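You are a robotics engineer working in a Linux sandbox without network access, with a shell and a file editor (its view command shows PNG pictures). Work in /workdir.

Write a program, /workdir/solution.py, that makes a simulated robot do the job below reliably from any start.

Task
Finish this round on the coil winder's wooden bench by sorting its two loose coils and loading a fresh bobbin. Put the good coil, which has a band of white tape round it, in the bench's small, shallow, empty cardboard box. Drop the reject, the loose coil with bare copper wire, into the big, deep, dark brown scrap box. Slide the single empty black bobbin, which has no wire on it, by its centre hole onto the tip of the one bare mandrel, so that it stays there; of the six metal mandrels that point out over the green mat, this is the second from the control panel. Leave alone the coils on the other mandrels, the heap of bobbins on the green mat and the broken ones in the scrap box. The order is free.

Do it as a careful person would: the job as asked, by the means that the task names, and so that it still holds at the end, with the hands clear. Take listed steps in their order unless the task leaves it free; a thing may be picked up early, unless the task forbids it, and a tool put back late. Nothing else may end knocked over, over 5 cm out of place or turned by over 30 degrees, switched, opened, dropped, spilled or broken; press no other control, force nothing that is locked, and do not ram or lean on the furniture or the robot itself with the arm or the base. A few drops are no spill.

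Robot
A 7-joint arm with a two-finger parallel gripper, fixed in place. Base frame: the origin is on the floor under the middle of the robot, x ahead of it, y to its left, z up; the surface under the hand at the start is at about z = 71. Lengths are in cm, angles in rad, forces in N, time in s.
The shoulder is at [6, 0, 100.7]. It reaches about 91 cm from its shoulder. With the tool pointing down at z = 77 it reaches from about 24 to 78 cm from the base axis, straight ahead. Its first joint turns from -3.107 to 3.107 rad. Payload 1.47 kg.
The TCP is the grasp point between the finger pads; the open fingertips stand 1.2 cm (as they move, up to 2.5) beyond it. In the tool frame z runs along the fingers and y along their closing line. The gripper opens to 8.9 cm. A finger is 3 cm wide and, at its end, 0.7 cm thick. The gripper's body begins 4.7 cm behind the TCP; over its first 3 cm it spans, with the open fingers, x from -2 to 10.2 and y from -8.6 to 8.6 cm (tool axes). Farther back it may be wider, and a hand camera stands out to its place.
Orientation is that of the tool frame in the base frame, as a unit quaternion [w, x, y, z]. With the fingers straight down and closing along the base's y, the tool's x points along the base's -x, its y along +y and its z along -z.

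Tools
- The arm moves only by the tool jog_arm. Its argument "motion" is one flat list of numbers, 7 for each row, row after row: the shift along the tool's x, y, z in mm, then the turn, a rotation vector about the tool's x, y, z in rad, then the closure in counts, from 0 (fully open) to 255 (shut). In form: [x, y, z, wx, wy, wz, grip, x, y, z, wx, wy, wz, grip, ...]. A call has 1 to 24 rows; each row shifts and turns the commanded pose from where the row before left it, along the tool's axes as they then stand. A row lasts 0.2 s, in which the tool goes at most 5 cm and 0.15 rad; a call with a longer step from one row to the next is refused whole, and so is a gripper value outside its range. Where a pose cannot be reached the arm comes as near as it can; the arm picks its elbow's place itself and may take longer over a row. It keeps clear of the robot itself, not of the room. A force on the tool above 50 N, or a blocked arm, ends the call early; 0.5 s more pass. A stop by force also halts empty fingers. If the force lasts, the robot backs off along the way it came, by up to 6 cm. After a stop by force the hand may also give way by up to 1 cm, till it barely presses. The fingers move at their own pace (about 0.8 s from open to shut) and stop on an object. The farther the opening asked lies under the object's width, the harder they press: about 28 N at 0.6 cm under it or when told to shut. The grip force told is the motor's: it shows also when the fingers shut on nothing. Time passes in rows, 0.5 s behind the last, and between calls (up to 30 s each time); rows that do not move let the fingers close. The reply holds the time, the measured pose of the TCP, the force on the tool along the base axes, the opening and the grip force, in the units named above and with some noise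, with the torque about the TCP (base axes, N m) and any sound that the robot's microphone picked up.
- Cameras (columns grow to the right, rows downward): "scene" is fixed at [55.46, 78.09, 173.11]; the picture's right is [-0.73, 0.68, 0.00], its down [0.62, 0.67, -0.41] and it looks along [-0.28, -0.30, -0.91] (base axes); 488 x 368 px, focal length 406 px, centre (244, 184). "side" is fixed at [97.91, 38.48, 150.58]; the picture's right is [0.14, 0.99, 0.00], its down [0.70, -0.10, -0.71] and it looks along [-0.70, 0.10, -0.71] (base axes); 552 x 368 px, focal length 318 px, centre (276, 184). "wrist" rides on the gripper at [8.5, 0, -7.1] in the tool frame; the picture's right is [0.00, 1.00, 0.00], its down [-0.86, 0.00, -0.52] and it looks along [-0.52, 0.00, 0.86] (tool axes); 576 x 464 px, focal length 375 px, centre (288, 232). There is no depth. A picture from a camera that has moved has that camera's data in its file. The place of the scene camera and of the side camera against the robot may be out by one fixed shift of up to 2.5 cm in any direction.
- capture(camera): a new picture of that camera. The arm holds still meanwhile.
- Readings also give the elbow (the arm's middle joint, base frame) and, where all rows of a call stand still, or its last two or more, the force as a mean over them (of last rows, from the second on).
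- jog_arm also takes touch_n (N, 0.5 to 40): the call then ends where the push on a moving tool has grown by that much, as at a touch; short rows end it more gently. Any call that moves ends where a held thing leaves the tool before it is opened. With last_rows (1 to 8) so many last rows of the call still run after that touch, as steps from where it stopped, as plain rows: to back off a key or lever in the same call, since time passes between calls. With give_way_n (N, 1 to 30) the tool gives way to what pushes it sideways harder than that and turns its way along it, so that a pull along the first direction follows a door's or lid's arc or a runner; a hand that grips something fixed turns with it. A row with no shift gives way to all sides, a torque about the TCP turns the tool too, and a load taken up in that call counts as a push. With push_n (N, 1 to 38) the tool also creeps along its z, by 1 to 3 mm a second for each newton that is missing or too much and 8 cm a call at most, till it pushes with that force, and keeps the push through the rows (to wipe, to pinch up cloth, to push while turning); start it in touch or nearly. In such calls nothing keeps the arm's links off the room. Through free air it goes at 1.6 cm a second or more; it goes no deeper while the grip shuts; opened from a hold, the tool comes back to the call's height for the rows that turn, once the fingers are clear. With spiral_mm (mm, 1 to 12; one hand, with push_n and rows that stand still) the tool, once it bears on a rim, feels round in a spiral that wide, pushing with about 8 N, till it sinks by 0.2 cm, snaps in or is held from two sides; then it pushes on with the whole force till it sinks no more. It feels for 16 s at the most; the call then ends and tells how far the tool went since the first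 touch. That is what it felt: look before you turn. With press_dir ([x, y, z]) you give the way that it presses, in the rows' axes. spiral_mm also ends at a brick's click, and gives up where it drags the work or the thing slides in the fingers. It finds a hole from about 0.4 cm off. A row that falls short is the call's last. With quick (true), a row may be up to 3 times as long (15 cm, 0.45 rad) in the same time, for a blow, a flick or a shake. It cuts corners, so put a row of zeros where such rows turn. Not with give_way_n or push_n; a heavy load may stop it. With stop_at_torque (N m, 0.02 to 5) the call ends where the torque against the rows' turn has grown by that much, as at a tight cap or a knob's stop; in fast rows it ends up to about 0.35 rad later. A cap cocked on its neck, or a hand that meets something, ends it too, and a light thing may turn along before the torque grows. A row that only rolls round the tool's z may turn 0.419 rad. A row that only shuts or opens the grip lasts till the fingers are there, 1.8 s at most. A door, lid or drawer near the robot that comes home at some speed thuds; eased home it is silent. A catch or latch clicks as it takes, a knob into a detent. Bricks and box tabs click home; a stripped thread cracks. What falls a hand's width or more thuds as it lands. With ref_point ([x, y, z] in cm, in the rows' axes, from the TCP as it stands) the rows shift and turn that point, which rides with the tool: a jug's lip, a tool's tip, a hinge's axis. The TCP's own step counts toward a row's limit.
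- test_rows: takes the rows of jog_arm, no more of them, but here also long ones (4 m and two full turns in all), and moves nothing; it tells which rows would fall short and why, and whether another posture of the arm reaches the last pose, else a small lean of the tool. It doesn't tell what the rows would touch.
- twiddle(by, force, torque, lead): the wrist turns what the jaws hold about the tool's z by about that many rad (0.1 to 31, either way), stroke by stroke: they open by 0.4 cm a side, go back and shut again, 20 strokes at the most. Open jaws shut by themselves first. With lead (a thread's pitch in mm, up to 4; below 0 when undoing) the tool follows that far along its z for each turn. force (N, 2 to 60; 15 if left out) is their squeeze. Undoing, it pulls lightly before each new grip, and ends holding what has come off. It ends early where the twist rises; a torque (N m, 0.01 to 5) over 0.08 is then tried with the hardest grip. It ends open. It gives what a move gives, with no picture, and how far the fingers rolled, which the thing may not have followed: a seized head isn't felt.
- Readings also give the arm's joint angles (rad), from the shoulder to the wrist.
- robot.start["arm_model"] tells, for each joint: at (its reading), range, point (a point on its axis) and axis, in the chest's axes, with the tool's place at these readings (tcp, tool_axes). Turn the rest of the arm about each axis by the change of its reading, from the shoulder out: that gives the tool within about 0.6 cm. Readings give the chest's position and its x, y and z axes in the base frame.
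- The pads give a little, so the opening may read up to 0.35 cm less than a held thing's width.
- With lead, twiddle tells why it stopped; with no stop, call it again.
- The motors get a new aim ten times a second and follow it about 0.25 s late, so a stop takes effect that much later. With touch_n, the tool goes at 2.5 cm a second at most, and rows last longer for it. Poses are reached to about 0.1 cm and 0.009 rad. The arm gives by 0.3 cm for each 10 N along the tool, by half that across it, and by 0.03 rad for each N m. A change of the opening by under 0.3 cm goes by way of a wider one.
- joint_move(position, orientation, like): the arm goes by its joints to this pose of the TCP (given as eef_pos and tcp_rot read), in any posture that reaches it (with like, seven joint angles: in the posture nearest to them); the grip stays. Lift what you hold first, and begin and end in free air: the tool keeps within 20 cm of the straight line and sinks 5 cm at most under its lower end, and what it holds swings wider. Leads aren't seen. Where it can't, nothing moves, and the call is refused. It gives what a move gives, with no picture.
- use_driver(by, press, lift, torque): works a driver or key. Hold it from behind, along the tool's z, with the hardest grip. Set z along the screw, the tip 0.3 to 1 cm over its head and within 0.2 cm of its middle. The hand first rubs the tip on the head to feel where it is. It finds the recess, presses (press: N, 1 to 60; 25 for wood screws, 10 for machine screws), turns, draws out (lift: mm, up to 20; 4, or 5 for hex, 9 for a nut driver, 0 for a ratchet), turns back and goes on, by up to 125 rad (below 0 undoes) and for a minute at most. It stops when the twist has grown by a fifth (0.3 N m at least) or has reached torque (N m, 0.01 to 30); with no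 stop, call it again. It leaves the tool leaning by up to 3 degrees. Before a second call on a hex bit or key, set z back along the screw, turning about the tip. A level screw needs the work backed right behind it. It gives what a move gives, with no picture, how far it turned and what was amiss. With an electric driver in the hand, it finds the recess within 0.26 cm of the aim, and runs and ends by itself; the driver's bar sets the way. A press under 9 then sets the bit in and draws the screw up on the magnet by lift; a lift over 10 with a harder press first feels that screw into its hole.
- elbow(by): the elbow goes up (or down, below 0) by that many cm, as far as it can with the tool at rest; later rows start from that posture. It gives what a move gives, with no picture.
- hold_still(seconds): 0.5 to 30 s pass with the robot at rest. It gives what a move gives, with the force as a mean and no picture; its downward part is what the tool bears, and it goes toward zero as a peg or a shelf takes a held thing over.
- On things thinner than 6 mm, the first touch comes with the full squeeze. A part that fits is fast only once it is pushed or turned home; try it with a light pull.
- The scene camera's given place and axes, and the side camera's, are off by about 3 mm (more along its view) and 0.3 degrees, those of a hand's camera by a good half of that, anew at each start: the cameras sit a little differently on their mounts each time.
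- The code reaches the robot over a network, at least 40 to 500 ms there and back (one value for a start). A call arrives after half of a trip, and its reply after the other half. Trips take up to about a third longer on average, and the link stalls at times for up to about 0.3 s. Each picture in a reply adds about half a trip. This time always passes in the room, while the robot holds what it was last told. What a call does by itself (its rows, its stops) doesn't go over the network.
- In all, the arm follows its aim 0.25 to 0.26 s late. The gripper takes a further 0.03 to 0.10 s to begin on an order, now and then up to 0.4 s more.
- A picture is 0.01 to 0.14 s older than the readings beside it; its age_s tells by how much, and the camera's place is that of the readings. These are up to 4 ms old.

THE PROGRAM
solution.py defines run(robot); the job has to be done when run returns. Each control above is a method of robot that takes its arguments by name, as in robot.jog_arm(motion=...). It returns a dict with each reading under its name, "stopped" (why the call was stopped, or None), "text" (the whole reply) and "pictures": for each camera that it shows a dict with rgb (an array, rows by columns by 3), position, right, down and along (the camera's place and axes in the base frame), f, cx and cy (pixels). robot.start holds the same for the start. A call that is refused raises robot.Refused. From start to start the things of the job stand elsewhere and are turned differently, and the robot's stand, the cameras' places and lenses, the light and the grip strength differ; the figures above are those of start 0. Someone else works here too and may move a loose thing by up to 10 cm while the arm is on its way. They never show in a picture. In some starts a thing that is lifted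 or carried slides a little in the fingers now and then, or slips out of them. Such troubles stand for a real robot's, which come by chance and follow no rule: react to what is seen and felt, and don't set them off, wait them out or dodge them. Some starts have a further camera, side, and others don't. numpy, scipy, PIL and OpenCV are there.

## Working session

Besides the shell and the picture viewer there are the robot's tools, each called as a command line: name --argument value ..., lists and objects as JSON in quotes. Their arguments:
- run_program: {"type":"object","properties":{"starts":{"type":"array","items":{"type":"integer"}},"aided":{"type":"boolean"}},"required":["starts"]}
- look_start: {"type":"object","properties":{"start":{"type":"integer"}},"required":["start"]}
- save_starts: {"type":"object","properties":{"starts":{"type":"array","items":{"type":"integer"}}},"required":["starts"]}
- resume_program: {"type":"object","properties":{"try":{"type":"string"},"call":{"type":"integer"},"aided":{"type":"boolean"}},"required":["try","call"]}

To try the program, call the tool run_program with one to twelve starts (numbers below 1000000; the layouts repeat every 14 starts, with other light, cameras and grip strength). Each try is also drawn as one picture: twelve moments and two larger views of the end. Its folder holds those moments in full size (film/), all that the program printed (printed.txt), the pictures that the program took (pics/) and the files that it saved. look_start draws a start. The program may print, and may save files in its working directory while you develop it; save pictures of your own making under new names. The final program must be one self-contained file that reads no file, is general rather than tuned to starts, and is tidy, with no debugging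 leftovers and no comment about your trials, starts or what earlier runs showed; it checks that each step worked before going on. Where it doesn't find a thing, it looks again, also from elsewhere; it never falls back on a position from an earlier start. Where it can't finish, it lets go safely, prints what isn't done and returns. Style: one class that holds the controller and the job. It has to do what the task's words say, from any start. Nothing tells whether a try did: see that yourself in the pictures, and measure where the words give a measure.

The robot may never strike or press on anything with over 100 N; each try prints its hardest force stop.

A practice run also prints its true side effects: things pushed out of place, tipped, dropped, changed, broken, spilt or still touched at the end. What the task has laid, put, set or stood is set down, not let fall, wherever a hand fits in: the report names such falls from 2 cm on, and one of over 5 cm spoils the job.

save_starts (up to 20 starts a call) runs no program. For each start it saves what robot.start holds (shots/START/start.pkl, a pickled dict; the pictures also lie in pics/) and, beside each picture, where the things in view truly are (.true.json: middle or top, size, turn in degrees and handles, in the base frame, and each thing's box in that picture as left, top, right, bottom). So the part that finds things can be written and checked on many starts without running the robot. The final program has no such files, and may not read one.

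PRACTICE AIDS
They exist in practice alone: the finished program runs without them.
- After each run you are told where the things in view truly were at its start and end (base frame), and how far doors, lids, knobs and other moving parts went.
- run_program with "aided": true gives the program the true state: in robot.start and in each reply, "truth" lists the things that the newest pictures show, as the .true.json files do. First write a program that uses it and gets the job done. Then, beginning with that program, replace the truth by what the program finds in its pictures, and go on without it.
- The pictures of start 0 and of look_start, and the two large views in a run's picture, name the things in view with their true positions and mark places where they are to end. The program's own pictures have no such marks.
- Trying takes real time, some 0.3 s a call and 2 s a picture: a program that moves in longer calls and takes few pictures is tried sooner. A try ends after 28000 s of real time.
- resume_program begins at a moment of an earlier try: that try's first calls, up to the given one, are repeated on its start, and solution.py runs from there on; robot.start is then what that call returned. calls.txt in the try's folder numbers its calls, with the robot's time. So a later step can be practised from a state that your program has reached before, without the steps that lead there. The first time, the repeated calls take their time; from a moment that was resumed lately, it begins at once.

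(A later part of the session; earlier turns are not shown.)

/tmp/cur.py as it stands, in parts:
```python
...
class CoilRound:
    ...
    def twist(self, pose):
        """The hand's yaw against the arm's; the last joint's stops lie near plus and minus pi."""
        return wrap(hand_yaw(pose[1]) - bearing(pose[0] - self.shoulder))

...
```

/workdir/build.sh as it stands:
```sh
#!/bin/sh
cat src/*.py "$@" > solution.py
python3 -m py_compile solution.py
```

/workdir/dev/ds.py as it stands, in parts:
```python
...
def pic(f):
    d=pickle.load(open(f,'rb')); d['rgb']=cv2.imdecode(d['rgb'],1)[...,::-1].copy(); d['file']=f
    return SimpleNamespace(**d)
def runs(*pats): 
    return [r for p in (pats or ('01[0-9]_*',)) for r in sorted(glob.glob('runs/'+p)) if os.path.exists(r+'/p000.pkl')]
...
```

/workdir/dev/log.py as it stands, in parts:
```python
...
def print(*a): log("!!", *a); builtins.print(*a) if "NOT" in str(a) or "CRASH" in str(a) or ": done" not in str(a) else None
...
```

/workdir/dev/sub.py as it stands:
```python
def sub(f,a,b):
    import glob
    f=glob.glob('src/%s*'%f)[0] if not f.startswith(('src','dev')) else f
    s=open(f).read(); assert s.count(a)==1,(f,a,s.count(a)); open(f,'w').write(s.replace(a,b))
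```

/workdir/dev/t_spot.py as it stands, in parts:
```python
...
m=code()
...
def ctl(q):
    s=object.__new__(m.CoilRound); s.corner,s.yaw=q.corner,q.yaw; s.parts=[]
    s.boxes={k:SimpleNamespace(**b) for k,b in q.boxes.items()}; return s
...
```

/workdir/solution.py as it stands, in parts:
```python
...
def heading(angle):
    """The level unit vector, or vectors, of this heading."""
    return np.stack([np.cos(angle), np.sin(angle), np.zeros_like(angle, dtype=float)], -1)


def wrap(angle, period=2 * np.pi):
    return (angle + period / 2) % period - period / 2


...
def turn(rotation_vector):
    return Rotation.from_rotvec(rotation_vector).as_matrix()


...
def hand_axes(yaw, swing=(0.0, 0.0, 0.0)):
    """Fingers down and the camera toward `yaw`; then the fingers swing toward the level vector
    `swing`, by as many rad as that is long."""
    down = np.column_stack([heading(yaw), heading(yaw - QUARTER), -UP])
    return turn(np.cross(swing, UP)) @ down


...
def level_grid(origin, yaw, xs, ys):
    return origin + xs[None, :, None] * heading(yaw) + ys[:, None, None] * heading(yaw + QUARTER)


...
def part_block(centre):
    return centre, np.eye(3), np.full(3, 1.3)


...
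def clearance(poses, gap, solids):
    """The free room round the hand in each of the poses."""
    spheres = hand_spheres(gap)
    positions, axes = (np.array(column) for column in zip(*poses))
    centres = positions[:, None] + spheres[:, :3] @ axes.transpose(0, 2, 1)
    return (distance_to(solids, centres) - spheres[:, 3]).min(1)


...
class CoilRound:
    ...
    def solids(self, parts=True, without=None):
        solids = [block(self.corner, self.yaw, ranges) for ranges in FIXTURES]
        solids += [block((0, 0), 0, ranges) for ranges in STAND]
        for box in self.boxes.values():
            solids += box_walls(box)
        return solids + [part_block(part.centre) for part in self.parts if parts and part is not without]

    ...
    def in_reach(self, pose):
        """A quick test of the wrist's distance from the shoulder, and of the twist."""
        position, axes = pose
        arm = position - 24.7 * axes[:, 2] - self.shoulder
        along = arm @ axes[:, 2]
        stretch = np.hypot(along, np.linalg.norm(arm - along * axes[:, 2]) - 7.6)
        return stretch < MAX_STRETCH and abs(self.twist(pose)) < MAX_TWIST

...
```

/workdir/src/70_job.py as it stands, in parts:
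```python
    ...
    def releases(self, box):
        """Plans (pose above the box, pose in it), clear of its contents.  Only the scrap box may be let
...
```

run_program --starts '[516,517,518,532,546,560,574,521]'

```text
start 516: the program ran to its end; ended at 254 s after 135 calls; force stops 0; side effects: none; picture: runs/033_start516/film.png
truly, at the start (base frame, cm): taped coil middle [42.7, 45.2, 71.9], turned -46.0 degrees; empty packing box middle [68.1, 33.7, 74.5], turned 180.0 degrees; loosely wound reject coil middle [16.6, 39.9, 71.9], turned -47.0 degrees; brown scrap box middle [7.1, 58.2, 78.0], turned 67.0 degrees; empty bobbin middle [37.2, 33.9, 71.9], turned -124.0 degrees; second side A mandrel top [37.6, 74.8, 94.1], turned 0.0 degrees
truly, at the end (base frame, cm): taped coil middle [69.3, 34.9, 72.3], turned -68.0 degrees; empty packing box middle [68.1, 33.7, 74.5], turned 180.0 degrees; loosely wound reject coil middle [8.0, 54.8, 72.3], turned 61.0 degrees; brown scrap box middle [7.1, 58.2, 78.0], turned 67.0 degrees; empty bobbin middle [37.6, 74.9, 93.7], turned 93.0 degrees; second side A mandrel top [37.6, 74.8, 94.1], turned 0.0 degrees; tape strip middle [34.4, 65.8, 80.0], turned 4.0 degrees; tape strip middle [38.8, 65.7, 80.0], turned 3.0 degrees; tape strip middle [37.4, 65.9, 80.0], turned 4.0 degrees; tape strip middle [40.2, 65.8, 80.0], turned 3.0 degrees; tape strip middle [28.7, 65.7, 80.0], turned 4.0 degrees; tape strip middle [41.8, 65.6, 80.0], turned 3.0 degrees; tape strip middle [44.6, 65.8, 80.0], turned 3.0 degrees; tape strip middle [46.1, 65.7, 80.0], turned 3.0 degrees; tape strip middle [47.7, 65.9, 80.0], turned 4.0 degrees; tape strip middle [49.1, 65.9, 80.0], turned 4.0 degrees
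truly, parts that move: tape strip length turns from 0 (shut) to 110 (open) degrees: -0.1 at the start, -0.1 to -0.1 on the way, -0.1 at the end; tape strip length turns from 0 (shut) to 110 (open) degrees: -0.1 at the start, -0.1 to -0.1 on the way, -0.1 at the end; tape strip length turns from 0 (shut) to 110 (open) degrees: -0.1 at the start, -0.1 to -0.1 on the way, -0.1 at the end; tape strip length turns from 0 (shut) to 110 (open) degrees: -0.1 at the start, -0.1 to -0.1 on the way, -0.1 at the end; emergency stop knob slides from 0 (shut) to 7 (open) mm: 0 at the start, 0 to 0 on the way, 0 at the end; turret clamp lever turns from 0 (shut) to 55 (open) degrees: -0 at the start, -0 to -0 on the way, -0 at the end; yellow reset button slides from 0 (shut) to 4 (open) mm: -0 at the start, -0 to -0 on the way, -0 at the end; red stop button slides from 0 (shut) to 4 (open) mm: -0 at the start, -0 to -0 on the way, -0 at the end
good coil: done
reject coil: done
empty bobbin: done

start 517: the program ran to its end; ended at 299 s after 142 calls; force stops 0; side effects: none; picture: runs/033_start517/film.png
truly, at the start (base frame, cm): taped coil middle [34.8, 41.3, 71.9], turned 136.0 degrees; empty packing box middle [50.6, 34.0, 74.5], turned 7.0 degrees; loosely wound reject coil middle [12.6, 35.6, 71.9], turned 23.0 degrees; brown scrap box middle [6.4, 55.6, 78.0], turned -105.0 degrees; empty bobbin middle [26.2, 32.3, 71.9], turned 40.0 degrees; second side A mandrel top [32.6, 74.8, 94.1], turned 0.0 degrees
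truly, at the end (base frame, cm): taped coil middle [50.7, 34.1, 72.3], turned 119.0 degrees; empty packing box middle [50.6, 34.0, 74.5], turned 7.0 degrees; loosely wound reject coil middle [6.5, 58.5, 72.3], turned 121.0 degrees; brown scrap box middle [6.4, 55.6, 78.0], turned -105.0 degrees; empty bobbin middle [32.6, 74.9, 93.7], turned 0.0 degrees; second side A mandrel top [32.6, 74.8, 94.1], turned 0.0 degrees; tape strip middle [33.8, 65.7, 80.0], turned 3.0 degrees; tape strip middle [36.8, 65.6, 80.0], turned 3.0 degrees; broken bobbin middle [9.0, 48.7, 72.3], turned -29.0 degrees; tape strip middle [41.1, 65.7, 80.0], turned 3.0 degrees; wound coil middle [22.6, 74.8, 93.7], turned 0.0 degrees; broken bobbin middle [8.8, 54.1, 72.3], turned -69.0 degrees; tape strip middle [47.0, 65.7, 80.0], turned 4.0 degrees; tape strip middle [48.5, 65.7, 80.0], turned 4.0 degrees; wound coil middle [42.6, 74.8, 93.7], turned 0.0 degrees
truly, parts that move: tape strip length turns from 0 (shut) to 110 (open) degrees: -0.1 at the start, -0.1 to -0.1 on the way, -0.1 at the end; emergency stop knob slides from 0 (shut) to 7 (open) mm: 0 at the start, 0 to 0 on the way, 0 at the end; turret clamp lever turns from 0 (shut) to 55 (open) degrees: -0 at the start, -0 to -0 on the way, -0 at the end; yellow reset button slides from 0 (shut) to 4 (open) mm: -0 at the start, -0 to -0 on the way, -0 at the end; red stop button slides from 0 (shut) to 4 (open) mm: -0 at the start, -0 to -0 on the way, -0 at the end; green start button slides from 0 (shut) to 4 (open) mm: -0 at the start, -0 to -0 on the way, -0 at the end; tape strip length turns from 0 (shut) to 110 (open) degrees: -0.1 at the start, -0.1 to -0.1 on the way, -0.1 at the end; tape strip length turns from 0 (shut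) to 110 (open) degrees: -0.1 at the start, -0.1 to -0.1 on the way, -0.1 at the end
good coil: done
reject coil: done
empty bobbin: done

start 518: the program ran to its end; ended at 270 s after 140 calls; force stops 0; side effects: none; picture: runs/033_start518/film.png
truly, at the start (base frame, cm): taped coil middle [37.8, 61.4, 71.9], turned -130.0 degrees; empty packing box middle [62.8, 42.0, 74.5], turned 169.0 degrees; loosely wound reject coil middle [20.6, 49.4, 71.9], turned 113.0 degrees; brown scrap box middle [10.2, 72.2, 78.0], turned -97.0 degrees; empty bobbin middle [32.7, 40.2, 71.9], turned 53.0 degrees; second side A mandrel top [37.6, 79.8, 94.1], turned 0.0 degrees
truly, at the end (base frame, cm): taped coil middle [62.2, 40.8, 72.3], turned 169.0 degrees; empty packing box middle [62.8, 42.0, 74.5], turned 169.0 degrees; loosely wound reject coil middle [9.4, 73.6, 72.3], turned -29.0 degrees; brown scrap box middle [10.2, 72.2, 78.0], turned -97.0 degrees; empty bobbin middle [37.6, 79.9, 93.7], turned -92.0 degrees; second side A mandrel top [37.6, 79.8, 94.1], turned 0.0 degrees; wound coil middle [27.6, 79.8, 93.7], turned 0.0 degrees; tape strip middle [52.0, 70.7, 80.0], turned 4.0 degrees; wound coil middle [47.6, 79.8, 93.7], turned 0.0 degrees
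truly, parts that move: emergency stop knob slides from 0 (shut) to 7 (open) mm: 0 at the start, 0 to 0 on the way, 0 at the end; turret clamp lever turns from 0 (shut) to 55 (open) degrees: -0 at the start, -0 to -0 on the way, -0 at the end; yellow reset button slides from 0 (shut) to 4 (open) mm: -0 at the start, -0 to -0 on the way, -0 at the end; red stop button slides from 0 (shut) to 4 (open) mm: -0 at the start, -0 to -0 on the way, -0 at the end; green start button slides from 0 (shut) to 4 (open) mm: -0 at the start, -0 to -0 on the way, -0 at the end; tape strip length turns from 0 (shut) to 110 (open) degrees: -0.1 at the start, -0.1 to -0.1 on the way, -0.1 at the end; tape strip length turns from 0 (shut) to 110 (open) degrees: 0.1 at the start, 0.1 to 0.1 on the way, 0.1 at the end; tape strip length turns from 0 (shut) to 110 (open) degrees: -0.1 at the start, -0.1 to -0.1 on the way, -0.1 at the end
good coil: done
reject coil: done
empty bobbin: done

start 532: the program ran to its end; ended at 280 s after 136 calls; force stops 0; side effects: none; picture: runs/033_start532/film.png
truly, at the start (base frame, cm): taped coil middle [37.8, 61.4, 71.9], turned -130.0 degrees; empty packing box middle [62.8, 42.0, 74.5], turned 169.0 degrees; loosely wound reject coil middle [20.6, 49.4, 71.9], turned 113.0 degrees; brown scrap box middle [10.2, 72.2, 78.0], turned -97.0 degrees; empty bobbin middle [32.7, 40.2, 71.9], turned 53.0 degrees; second side A mandrel top [37.6, 79.8, 94.1], turned 0.0 degrees
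truly, at the end (base frame, cm): taped coil middle [62.1, 39.7, 72.3], turned 169.0 degrees; empty packing box middle [62.8, 42.0, 74.5], turned 169.0 degrees; loosely wound reject coil middle [5.8, 72.3, 72.6], turned -141.0 degrees; brown scrap box middle [10.2, 72.2, 78.0], turned -97.0 degrees; empty bobbin middle [37.6, 79.9, 93.7], turned -95.0 degrees; second side A mandrel top [37.6, 79.8, 94.1], turned 0.0 degrees; wound coil middle [27.6, 79.8, 93.7], turned 0.0 degrees; wound coil middle [47.6, 79.8, 93.7], turned 0.0 degrees
truly, parts that move: emergency stop knob slides from 0 (shut) to 7 (open) mm: 0 at the start, 0 to 0 on the way, 0 at the end; turret clamp lever turns from 0 (shut) to 55 (open) degrees: -0 at the start, -0 to -0 on the way, -0 at the end; yellow reset button slides from 0 (shut) to 4 (open) mm: -0 at the start, -0 to -0 on the way, -0 at the end; red stop button slides from 0 (shut) to 4 (open) mm: -0 at the start, -0 to -0 on the way, -0 at the end; green start button slides from 0 (shut) to 4 (open) mm: -0 at the start, -0 to -0 on the way, -0 at the end; tape strip length turns from 0 (shut) to 110 (open) degrees: -0.1 at the start, -0.1 to -0 on the way, -0 at the end; tape strip length turns from 0 (shut) to 110 (open) degrees: -0.1 at the start, -0.1 to -0.1 on the way, -0.1 at the end; tape strip length turns from 0 (shut) to 110 (open) degrees: -0.1 at the start, -0.1 to -0.1 on the way, -0.1 at the end
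good coil: done
reject coil: done
empty bobbin: done

start 546: the program ran to its end; ended at 279 s after 142 calls; force stops 0; side effects: none; picture: runs/033_start546/film.png
truly, at the start (base frame, cm): taped coil middle [37.8, 61.4, 71.9], turned -130.0 degrees; empty packing box middle [62.8, 42.0, 74.5], turned 169.0 degrees; loosely wound reject coil middle [20.6, 49.4, 71.9], turned 113.0 degrees; brown scrap box middle [10.2, 72.2, 78.0], turned -97.0 degrees; empty bobbin middle [32.7, 40.2, 71.9], turned 53.0 degrees; second side A mandrel top [37.6, 79.8, 94.1], turned 0.0 degrees
truly, at the end (base frame, cm): taped coil middle [62.4, 39.8, 72.3], turned 170.0 degrees; empty packing box middle [62.8, 42.0, 74.5], turned 169.0 degrees; loosely wound reject coil middle [10.6, 74.5, 72.3], turned -34.0 degrees; brown scrap box middle [10.2, 72.2, 78.0], turned -97.0 degrees; empty bobbin middle [37.6, 79.9, 93.7], turned -94.0 degrees; second side A mandrel top [37.6, 79.8, 94.1], turned 0.0 degrees; tape strip middle [38.8, 70.7, 80.0], turned 3.0 degrees; tape strip middle [28.7, 70.7, 80.0], turned 4.0 degrees; tape strip middle [41.8, 70.6, 80.0], turned 3.0 degrees; wound coil middle [27.6, 79.8, 93.7], turned 0.0 degrees; tape strip middle [52.0, 70.7, 80.0], turned 4.0 degrees; wound coil middle [47.6, 79.8, 93.7], turned 0.0 degrees
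truly, parts that move: tape strip length turns from 0 (shut) to 110 (open) degrees: -0.1 at the start, -0.1 to 0 on the way, 0 at the end; emergency stop knob slides from 0 (shut) to 7 (open) mm: 0 at the start, 0 to 0 on the way, 0 at the end; yellow reset button slides from 0 (shut) to 4 (open) mm: -0 at the start, -0 to -0 on the way, -0 at the end; turret clamp lever turns from 0 (shut) to 55 (open) degrees: -0 at the start, -0 to -0 on the way, -0 at the end; red stop button slides from 0 (shut) to 4 (open) mm: -0 at the start, -0 to -0 on the way, -0 at the end; green start button slides from 0 (shut) to 4 (open) mm: -0 at the start, -0 to -0 on the way, -0 at the end; tape strip length turns from 0 (shut) to 110 (open) degrees: -0.1 at the start, -0.1 to -0.1 on the way, -0.1 at the end; tape strip length turns from 0 (shut) to 110 (open) degrees: -0.1 at the start, -0.1 to -0.1 on the way, -0.1 at the end
good coil: done
reject coil: done
empty bobbin: done

start 560: the program ran to its end; ended at 264 s after 135 calls; force stops 0; side effects: none; picture: runs/033_start560/film.png
truly, at the start (base frame, cm): taped coil middle [37.8, 61.4, 71.9], turned -130.0 degrees; empty packing box middle [62.8, 42.0, 74.5], turned 169.0 degrees; loosely wound reject coil middle [20.6, 49.4, 71.9], turned 113.0 degrees; brown scrap box middle [10.2, 72.2, 78.0], turned -97.0 degrees; empty bobbin middle [32.7, 40.2, 71.9], turned 53.0 degrees; second side A mandrel top [37.6, 79.8, 94.1], turned 0.0 degrees
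truly, at the end (base frame, cm): taped coil middle [62.3, 40.8, 72.3], turned 170.0 degrees; empty packing box middle [62.8, 42.0, 74.5], turned 169.0 degrees; loosely wound reject coil middle [5.0, 72.2, 72.3], turned 65.0 degrees; brown scrap box middle [10.2, 72.2, 78.0], turned -97.0 degrees; empty bobbin middle [37.6, 79.9, 93.7], turned -95.0 degrees; second side A mandrel top [37.6, 79.8, 94.1], turned 0.0 degrees; wound coil middle [27.6, 79.8, 93.7], turned 0.0 degrees; wound coil middle [47.6, 79.8, 93.7], turned 0.0 degrees
truly, parts that move: tape strip length turns from 0 (shut) to 110 (open) degrees: -0.1 at the start, -0.1 to -0.1 on the way, -0.1 at the end; tape strip length turns from 0 (shut) to 110 (open) degrees: -0.1 at the start, -0.1 to -0.1 on the way, -0.1 at the end; emergency stop knob slides from 0 (shut) to 7 (open) mm: 0 at the start, 0 to 0 on the way, 0 at the end; yellow reset button slides from 0 (shut) to 4 (open) mm: -0 at the start, -0 to -0 on the way, -0 at the end; turret clamp lever turns from 0 (shut) to 55 (open) degrees: -0 at the start, -0 to -0 on the way, -0 at the end; red stop button slides from 0 (shut) to 4 (open) mm: -0 at the start, -0 to -0 on the way, -0 at the end; green start button slides from 0 (shut) to 4 (open) mm: -0 at the start, -0 to -0 on the way, -0 at the end; tape strip length turns from 0 (shut) to 110 (open) degrees: -0.1 at the start, -0.1 to -0.1 on the way, -0.1 at the end
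good coil: done
reject coil: done
empty bobbin: done

start 574: the program ran to its end; ended at 252 s after 134 calls; force stops 0; side effects: none; picture: runs/033_start574/film.png
truly, at the start (base frame, cm): taped coil middle [37.8, 61.4, 71.9], turned -130.0 degrees; empty packing box middle [62.8, 42.0, 74.5], turned 169.0 degrees; loosely wound reject coil middle [20.6, 49.4, 71.9], turned 113.0 degrees; brown scrap box middle [10.2, 72.2, 78.0], turned -97.0 degrees; empty bobbin middle [32.7, 40.2, 71.9], turned 53.0 degrees; second side A mandrel top [37.6, 79.8, 94.1], turned 0.0 degrees
truly, at the end (base frame, cm): taped coil middle [62.1, 39.8, 72.3], turned 169.0 degrees; empty packing box middle [62.8, 42.0, 74.5], turned 169.0 degrees; loosely wound reject coil middle [4.9, 74.2, 72.3], turned 52.0 degrees; brown scrap box middle [10.2, 72.2, 78.0], turned -97.0 degrees; empty bobbin middle [37.6, 79.9, 93.7], turned -89.0 degrees; second side A mandrel top [37.6, 79.8, 94.1], turned 0.0 degrees; tape strip middle [34.4, 70.8, 80.0], turned 4.0 degrees; tape strip middle [38.8, 70.7, 80.0], turned 3.0 degrees; tape strip middle [37.4, 70.9, 80.0], turned 4.0 degrees; tape strip middle [40.2, 70.8, 80.0], turned 3.0 degrees; tape strip middle [28.7, 70.7, 80.0], turned 4.0 degrees; tape strip middle [41.8, 70.6, 80.0], turned 3.0 degrees; tape strip middle [44.6, 70.8, 80.0], turned 3.0 degrees; tape strip middle [46.1, 70.7, 80.0], turned 3.0 degrees; tape strip middle [47.7, 70.9, 80.0], turned 4.0 degrees; tape strip middle [49.1, 70.9, 80.0], turned 4.0 degrees
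truly, parts that move: turret clamp lever turns from 0 (shut) to 55 (open) degrees: -0 at the start, -0 to -0 on the way, -0 at the end; emergency stop knob slides from 0 (shut) to 7 (open) mm: 0 at the start, 0 to 0 on the way, 0 at the end; yellow reset button slides from 0 (shut) to 4 (open) mm: -0 at the start, -0 to -0 on the way, -0 at the end; red stop button slides from 0 (shut) to 4 (open) mm: -0 at the start, -0 to -0 on the way, -0 at the end; green start button slides from 0 (shut) to 4 (open) mm: -0 at the start, -0 to -0 on the way, -0 at the end; tape strip length turns from 0 (shut) to 110 (open) degrees: -0.1 at the start, -0.1 to -0.1 on the way, -0.1 at the end; tape strip length turns from 0 (shut) to 110 (open) degrees: -0.1 at the start, -0.1 to -0.1 on the way, -0.1 at the end; tape strip length turns from 0 (shut) to 110 (open) degrees: -0.1 at the start, -0.1 to -0.1 on the way, -0.1 at the end
good coil: done
reject coil: done
empty bobbin: done

start 521: the program ran to its end; ended at 307 s after 141 calls; force stops 0; side effects: none; picture: runs/033_start521/film.png
truly, at the start (base frame, cm): taped coil middle [40.9, 58.8, 71.9], turned 2.0 degrees; empty packing box middle [63.3, 37.9, 74.5], turned -1.0 degrees; loosely wound reject coil middle [28.1, 55.8, 71.9], turned -111.0 degrees; brown scrap box middle [1.8, 74.0, 78.0], turned -32.0 degrees; empty bobbin middle [35.4, 36.8, 71.9], turned -101.0 degrees; second side A mandrel top [37.6, 79.8, 94.1], turned 0.0 degrees
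truly, at the end (base frame, cm): taped coil middle [64.7, 38.9, 72.3], turned -68.0 degrees; empty packing box middle [63.3, 37.9, 74.5], turned -1.0 degrees; loosely wound reject coil middle [-2.9, 71.9, 72.3], turned 64.0 degrees; brown scrap box middle [1.8, 74.0, 78.0], turned -32.0 degrees; empty bobbin middle [37.6, 79.9, 93.7], turned 0.0 degrees; second side A mandrel top [37.6, 79.8, 94.1], turned 0.0 degrees; tape strip middle [38.8, 70.7, 80.0], turned 3.0 degrees; tape strip middle [28.7, 70.7, 80.0], turned 4.0 degrees; tape strip middle [41.8, 70.6, 80.0], turned 3.0 degrees; wound coil middle [27.6, 79.8, 93.7], turned 0.0 degrees; tape strip middle [52.0, 70.7, 80.0], turned 4.0 degrees; wound coil middle [47.6, 79.8, 93.7], turned 0.0 degrees
truly, parts that move: tape strip length turns from 0 (shut) to 110 (open) degrees: -0.1 at the start, -0.1 to -0.1 on the way, -0.1 at the end; emergency stop knob slides from 0 (shut) to 7 (open) mm: 0 at the start, 0 to 0 on the way, 0 at the end; yellow reset button slides from 0 (shut) to 4 (open) mm: -0 at the start, -0 to -0 on the way, -0 at the end; turret clamp lever turns from 0 (shut) to 55 (open) degrees: -0 at the start, -0 to -0 on the way, -0 at the end; red stop button slides from 0 (shut) to 4 (open) mm: -0 at the start, -0 to -0 on the way, -0 at the end; green start button slides from 0 (shut) to 4 (open) mm: -0 at the start, -0 to -0 on the way, -0 at the end; tape strip length turns from 0 (shut) to 110 (open) degrees: -0.1 at the start, -0.1 to -0.1 on the way, -0.1 at the end; tape strip length turns from 0 (shut) to 110 (open) degrees: 0.1 at the start, 0.1 to 0.1 on the way, 0.1 at the end
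good coil: done
reject coil: done
empty bobbin: done
```

```bash
cd /workdir && cp solution.py /tmp/final_a.py && cat > dev/t_rel2.py <<'E'
import sys,re; sys.path.insert(0,'dev')
from t_spot import *
from itertools import product
np.set_printoptions(precision=1,suppress=True,linewidth=200)
for r in runs(*sys.argv[1:]):
    L=open(r+'/log.txt').read().split('\n')
    i=next((i for i,l in enumerate(L) if 'into the scrap' in l),None)
    q=pic(r+'/'+L[i+1].split()[0]+'.pkl'); s=ctl(q); b=s.boxes['scrap box']
    s.shoulder=np.array([6,0,100.7]); s.joints=np.zeros(7)
    R=m.turn(b.yaw*m.UP); sol=s.solids()+[m.part_block(c) for c in b.contents]
    print(r[-8:],'box in bench',((b.centre-s.corner)@m.turn(s.yaw*m.UP))[:2],'%.2f'%(b.yaw-s.yaw))
    places=m.level_grid(b.centre,b.yaw,*(np.linspace(-.35,.35,15)*z for z in b.inner)).reshape(-1,3)
    near=np.min([np.linalg.norm((places-c)[:,:2],axis=1) for c in b.contents],0); ok=near>5.2; places,near=places[ok],near[ok]
    res=[]
    for lean,d in [(0,0)]+list(product((0.1,0.2,0.3,0.4,0.6),s.yaw+np.pi/2+np.arange(-4,4)*np.pi/4)):
        for yaw in b.yaw+np.arange(16)*np.pi/8:
            ax=m.hand_axes(yaw,lean*m.heading(d)); lift=(b.floor+.1+2*np.sin(lean)-b.centre[2])*m.UP-2.52*ax[:,2]
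            k=[j for j,p in enumerate(places) if s.in_reach((p+lift,ax))]
            if not k: continue
            room=np.full(len(k),99.); low=np.full(len(k),99.); rr=room.copy()
            for rise in np.arange(22,-1,-1):
                room=np.minimum(room,m.clearance([(places[j]+lift+rise*m.UP,ax) for j in k],3.7,sol))
                if (room<=1).all(): break
                low[room>1]=rise; rr[room>1]=room[room>1]
            res+=[(lean,lo,-near[j],m.wrap(d-s.yaw-np.pi/2),m.wrap(yaw-b.yaw),ro,*((places[j]-b.centre)@R)[:2]) for j,lo,ro in zip(k,low,rr) if lo<99]
    for lean in (0,.1,.2,.3,.4,.6):
        for x in sorted(x for x in res if x[0]==lean)[:2]: print('   lean %.1f rise %.0f near %.1f dir %.1f yaw %.1f room %.1f at %.1f %.1f'%x)
E
timeout 560 python3 dev/t_rel2.py 031_start434 025_start423
```

```text
start434 box in bench [-14.9   2.5] 1.46
   lean 0.2 rise 8 near -5.6 dir 0.0 yaw 2.7 room 1.2 at 1.7 2.0
   lean 0.2 rise 8 near -5.4 dir 0.0 yaw 2.7 room 1.1 at 1.7 3.1
   lean 0.3 rise 8 near -5.6 dir 0.8 yaw 2.7 room 1.3 at 1.7 2.0
   lean 0.3 rise 8 near -5.4 dir 0.8 yaw 2.7 room 1.2 at 1.7 3.1
   lean 0.4 rise 8 near -5.6 dir -0.8 yaw -2.4 room 1.0 at 1.7 2.0
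   lean 0.4 rise 9 near -6.0 dir 0.8 yaw 2.7 room 1.1 at 2.5 2.0
   lean 0.6 rise 7 near -6.1 dir 0.0 yaw -1.2 room 1.0 at 2.5 3.1
   lean 0.6 rise 7 near -6.0 dir 0.0 yaw -1.2 room 1.1 at 2.5 2.0
start423 box in bench [-23.2   3.9] 2.60
   lean 0.0 rise 9 near -5.9 dir -1.6 yaw 1.6 room 1.3 at 2.5 7.1
   lean 0.0 rise 9 near -5.7 dir -1.6 yaw 1.2 room 1.3 at 2.5 6.1
   lean 0.1 rise 4 near -5.2 dir -1.6 yaw -3.1 room 1.1 at -5.9 1.0
   lean 0.1 rise 7 near -5.5 dir 0.0 yaw 2.7 room 1.0 at 1.7 2.0
   lean 0.2 rise 4 near -5.2 dir -1.6 yaw -3.1 room 1.1 at -5.9 1.0
   lean 0.2 rise 6 near -5.8 dir 0.8 yaw 1.2 room 1.2 at 2.5 4.1
   lean 0.3 rise 4 near -5.7 dir 1.6 yaw 1.2 room 1.0 at 2.5 6.1
   lean 0.3 rise 4 near -5.2 dir -1.6 yaw -3.1 room 1.1 at -5.9 1.0
   lean 0.4 rise 4 near -6.5 dir 1.6 yaw 1.2 room 1.2 at 3.4 6.1
   lean 0.4 rise 4 near -5.7 dir 1.6 yaw 1.2 room 1.3 at 2.5 6.1
   lean 0.6 rise 5 near -6.5 dir 1.6 yaw 1.2 room 1.4 at 3.4 6.1
   lean 0.6 rise 6 near -8.3 dir 1.6 yaw 1.6 room 1.2 at 5.1 7.1
```

```bash
cd /workdir && cp src/70_job.py /tmp/70_job.a && python3 - <<'E'
import sys; sys.path.insert(0,'dev')
from sub import sub
sub('70',"""                    options.append((cost, low))
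        if not options:
            return []
        costs, lows = zip(*options)
""","""                    options.append((cost, 0.3 + 0.8 * lean, low))  # a part that falls aslant tumbles far
        if not options:
            return []
        costs, fall_costs, lows = zip(*options)
""")
sub('70',"np.add(costs, 0.4 * rise - 2 * np.minimum(room, 2.2))","costs + rise * np.array(fall_costs) - 2 * np.minimum(room, 2.2)")
E
cat > dev/t_rel3.py <<'E'
import sys,re; sys.path.insert(0,'dev')
from t_spot import *
np.set_printoptions(precision=1,suppress=True,linewidth=200)
N='plate foot mandrels turret guides lever buttons screen stand stand'.split()+['wall']*8
for r in runs(*sys.argv[1:]):
    L=open(r+'/log.txt').read().split('\n')
    i=next((i for i,l in enumerate(L) if 'into the scrap' in l),None)
    if i is None: continue
    q=pic(r+'/'+L[i+1].split()[0]+'.pkl'); s=ctl(q); b=s.boxes['scrap box']
    s.shoulder=np.array([6,0,100.7]); s.joints=np.zeros(7)
    R=m.turn(b.yaw*m.UP); hi,lo=s.releases(b)[0]
    path=[(lo[0]+h*m.UP,lo[1]) for h in np.arange(0,20,.5)]
    rooms=sorted((round(float(m.clearance(path,3.7,[x]).min()),1),n) for x,n in zip(s.solids(),N))
    n=int(r.split('start')[1])
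    print(n,'L%d'%(n%14),((lo[0]-b.centre)@R)[:2],'z %.1f'%lo[0][2],'lean %.1f'%np.arccos(-lo[1][2,2]*.99999),'tw %.1f'%s.twist(lo),'near %.1f'%min([np.linalg.norm((lo[0]+2.5*lo[1][:,2]-c)[:2]) for c in b.contents],default=99),rooms[0],next(x for x in rooms if x[1]!='wall'))
E
python3 dev/t_rel3.py '031_*' 025_start42[0-3] '01[89]_start40[69]'; awk 'length>120' src/*.py
```

```text
424 L4 [-3.4 -2. ] z 82.6 lean 0.0 tw -1.3 near 6.5 (2.5, 'wall') (7.8, 'lever')
425 L5 [-5.1 -0. ] z 80.6 lean 0.0 tw -0.1 near 6.5 (1.6, 'wall') (3.2, 'buttons')
426 L6 [-3.4 -2. ] z 82.6 lean 0.0 tw 1.3 near 6.1 (2.5, 'wall') (4.1, 'buttons')
427 L7 [3.4 2. ] z 82.6 lean 0.0 tw 1.5 near 6.4 (2.0, 'buttons') (2.0, 'buttons')
428 L8 [3.4 2. ] z 82.6 lean 0.0 tw -1.2 near 6.4 (2.5, 'wall') (12.4, 'lever')
429 L9 [3.4 2. ] z 82.6 lean 0.0 tw 1.5 near 6.4 (2.5, 'buttons') (2.5, 'buttons')
430 L10 [-3.9 -2.1] z 83.0 lean 0.2 tw 2.7 near 6.5 (2.3, 'wall') (6.7, 'lever')
431 L11 [ 5.1 -0. ] z 80.6 lean 0.0 tw 0.2 near 6.5 (1.6, 'wall') (1.8, 'buttons')
432 L12 [-3.4 -2. ] z 82.6 lean 0.0 tw -0.4 near 6.4 (2.5, 'wall') (7.3, 'buttons')
433 L13 [3.4 2. ] z 82.6 lean 0.0 tw -0.3 near 6.4 (2.3, 'buttons') (2.3, 'buttons')
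434 L0 [-0.5  2. ] z 83.0 lean 0.2 tw 2.7 near 4.5 (2.2, 'wall') (2.8, 'buttons')
435 L1 [-3.4 -2. ] z 82.6 lean 0.0 tw -0.4 near 6.4 (2.5, 'wall') (7.8, 'buttons')
420 L0 [-0.5  2. ] z 83.0 lean 0.2 tw 2.7 near 4.6 (2.2, 'wall') (3.0, 'buttons')
421 L1 [-3.4 -2. ] z 82.6 lean 0.0 tw -0.4 near 6.3 (2.5, 'wall') (7.8, 'buttons')
422 L2 [2.4 4.1] z 77.2 lean 0.4 tw -1.5 near 6.6 (1.6, 'wall') (1.8, 'buttons')
423 L3 [3.1 4.5] z 83.0 lean 0.2 tw 2.1 near 6.6 (1.6, 'wall') (1.8, 'buttons')
406 L0 [-0.5  2. ] z 83.0 lean 0.2 tw 2.7 near 4.5 (2.2, 'wall') (2.8, 'buttons')
```

```bash
cd /workdir && ./build.sh && diff /tmp/final_a.py solution.py; md5sum solution.py
```

```text
1076c1076
<                     options.append((cost, low))
---
>                     options.append((cost, 0.3 + 0.8 * lean, low))  # a part that falls aslant tumbles far
1079c1079
<         costs, lows = zip(*options)
---
>         costs, fall_costs, lows = zip(*options)
1086c1086
<             scores.append(np.where(allowed, np.add(costs, 0.4 * rise - 2 * np.minimum(room, 2.2)), np.inf))
---
>             scores.append(np.where(allowed, costs + rise * np.array(fall_costs) - 2 * np.minimum(room, 2.2), np.inf))
8bf1e6a7843b984d8b128f2b827b4b93  solution.py
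```

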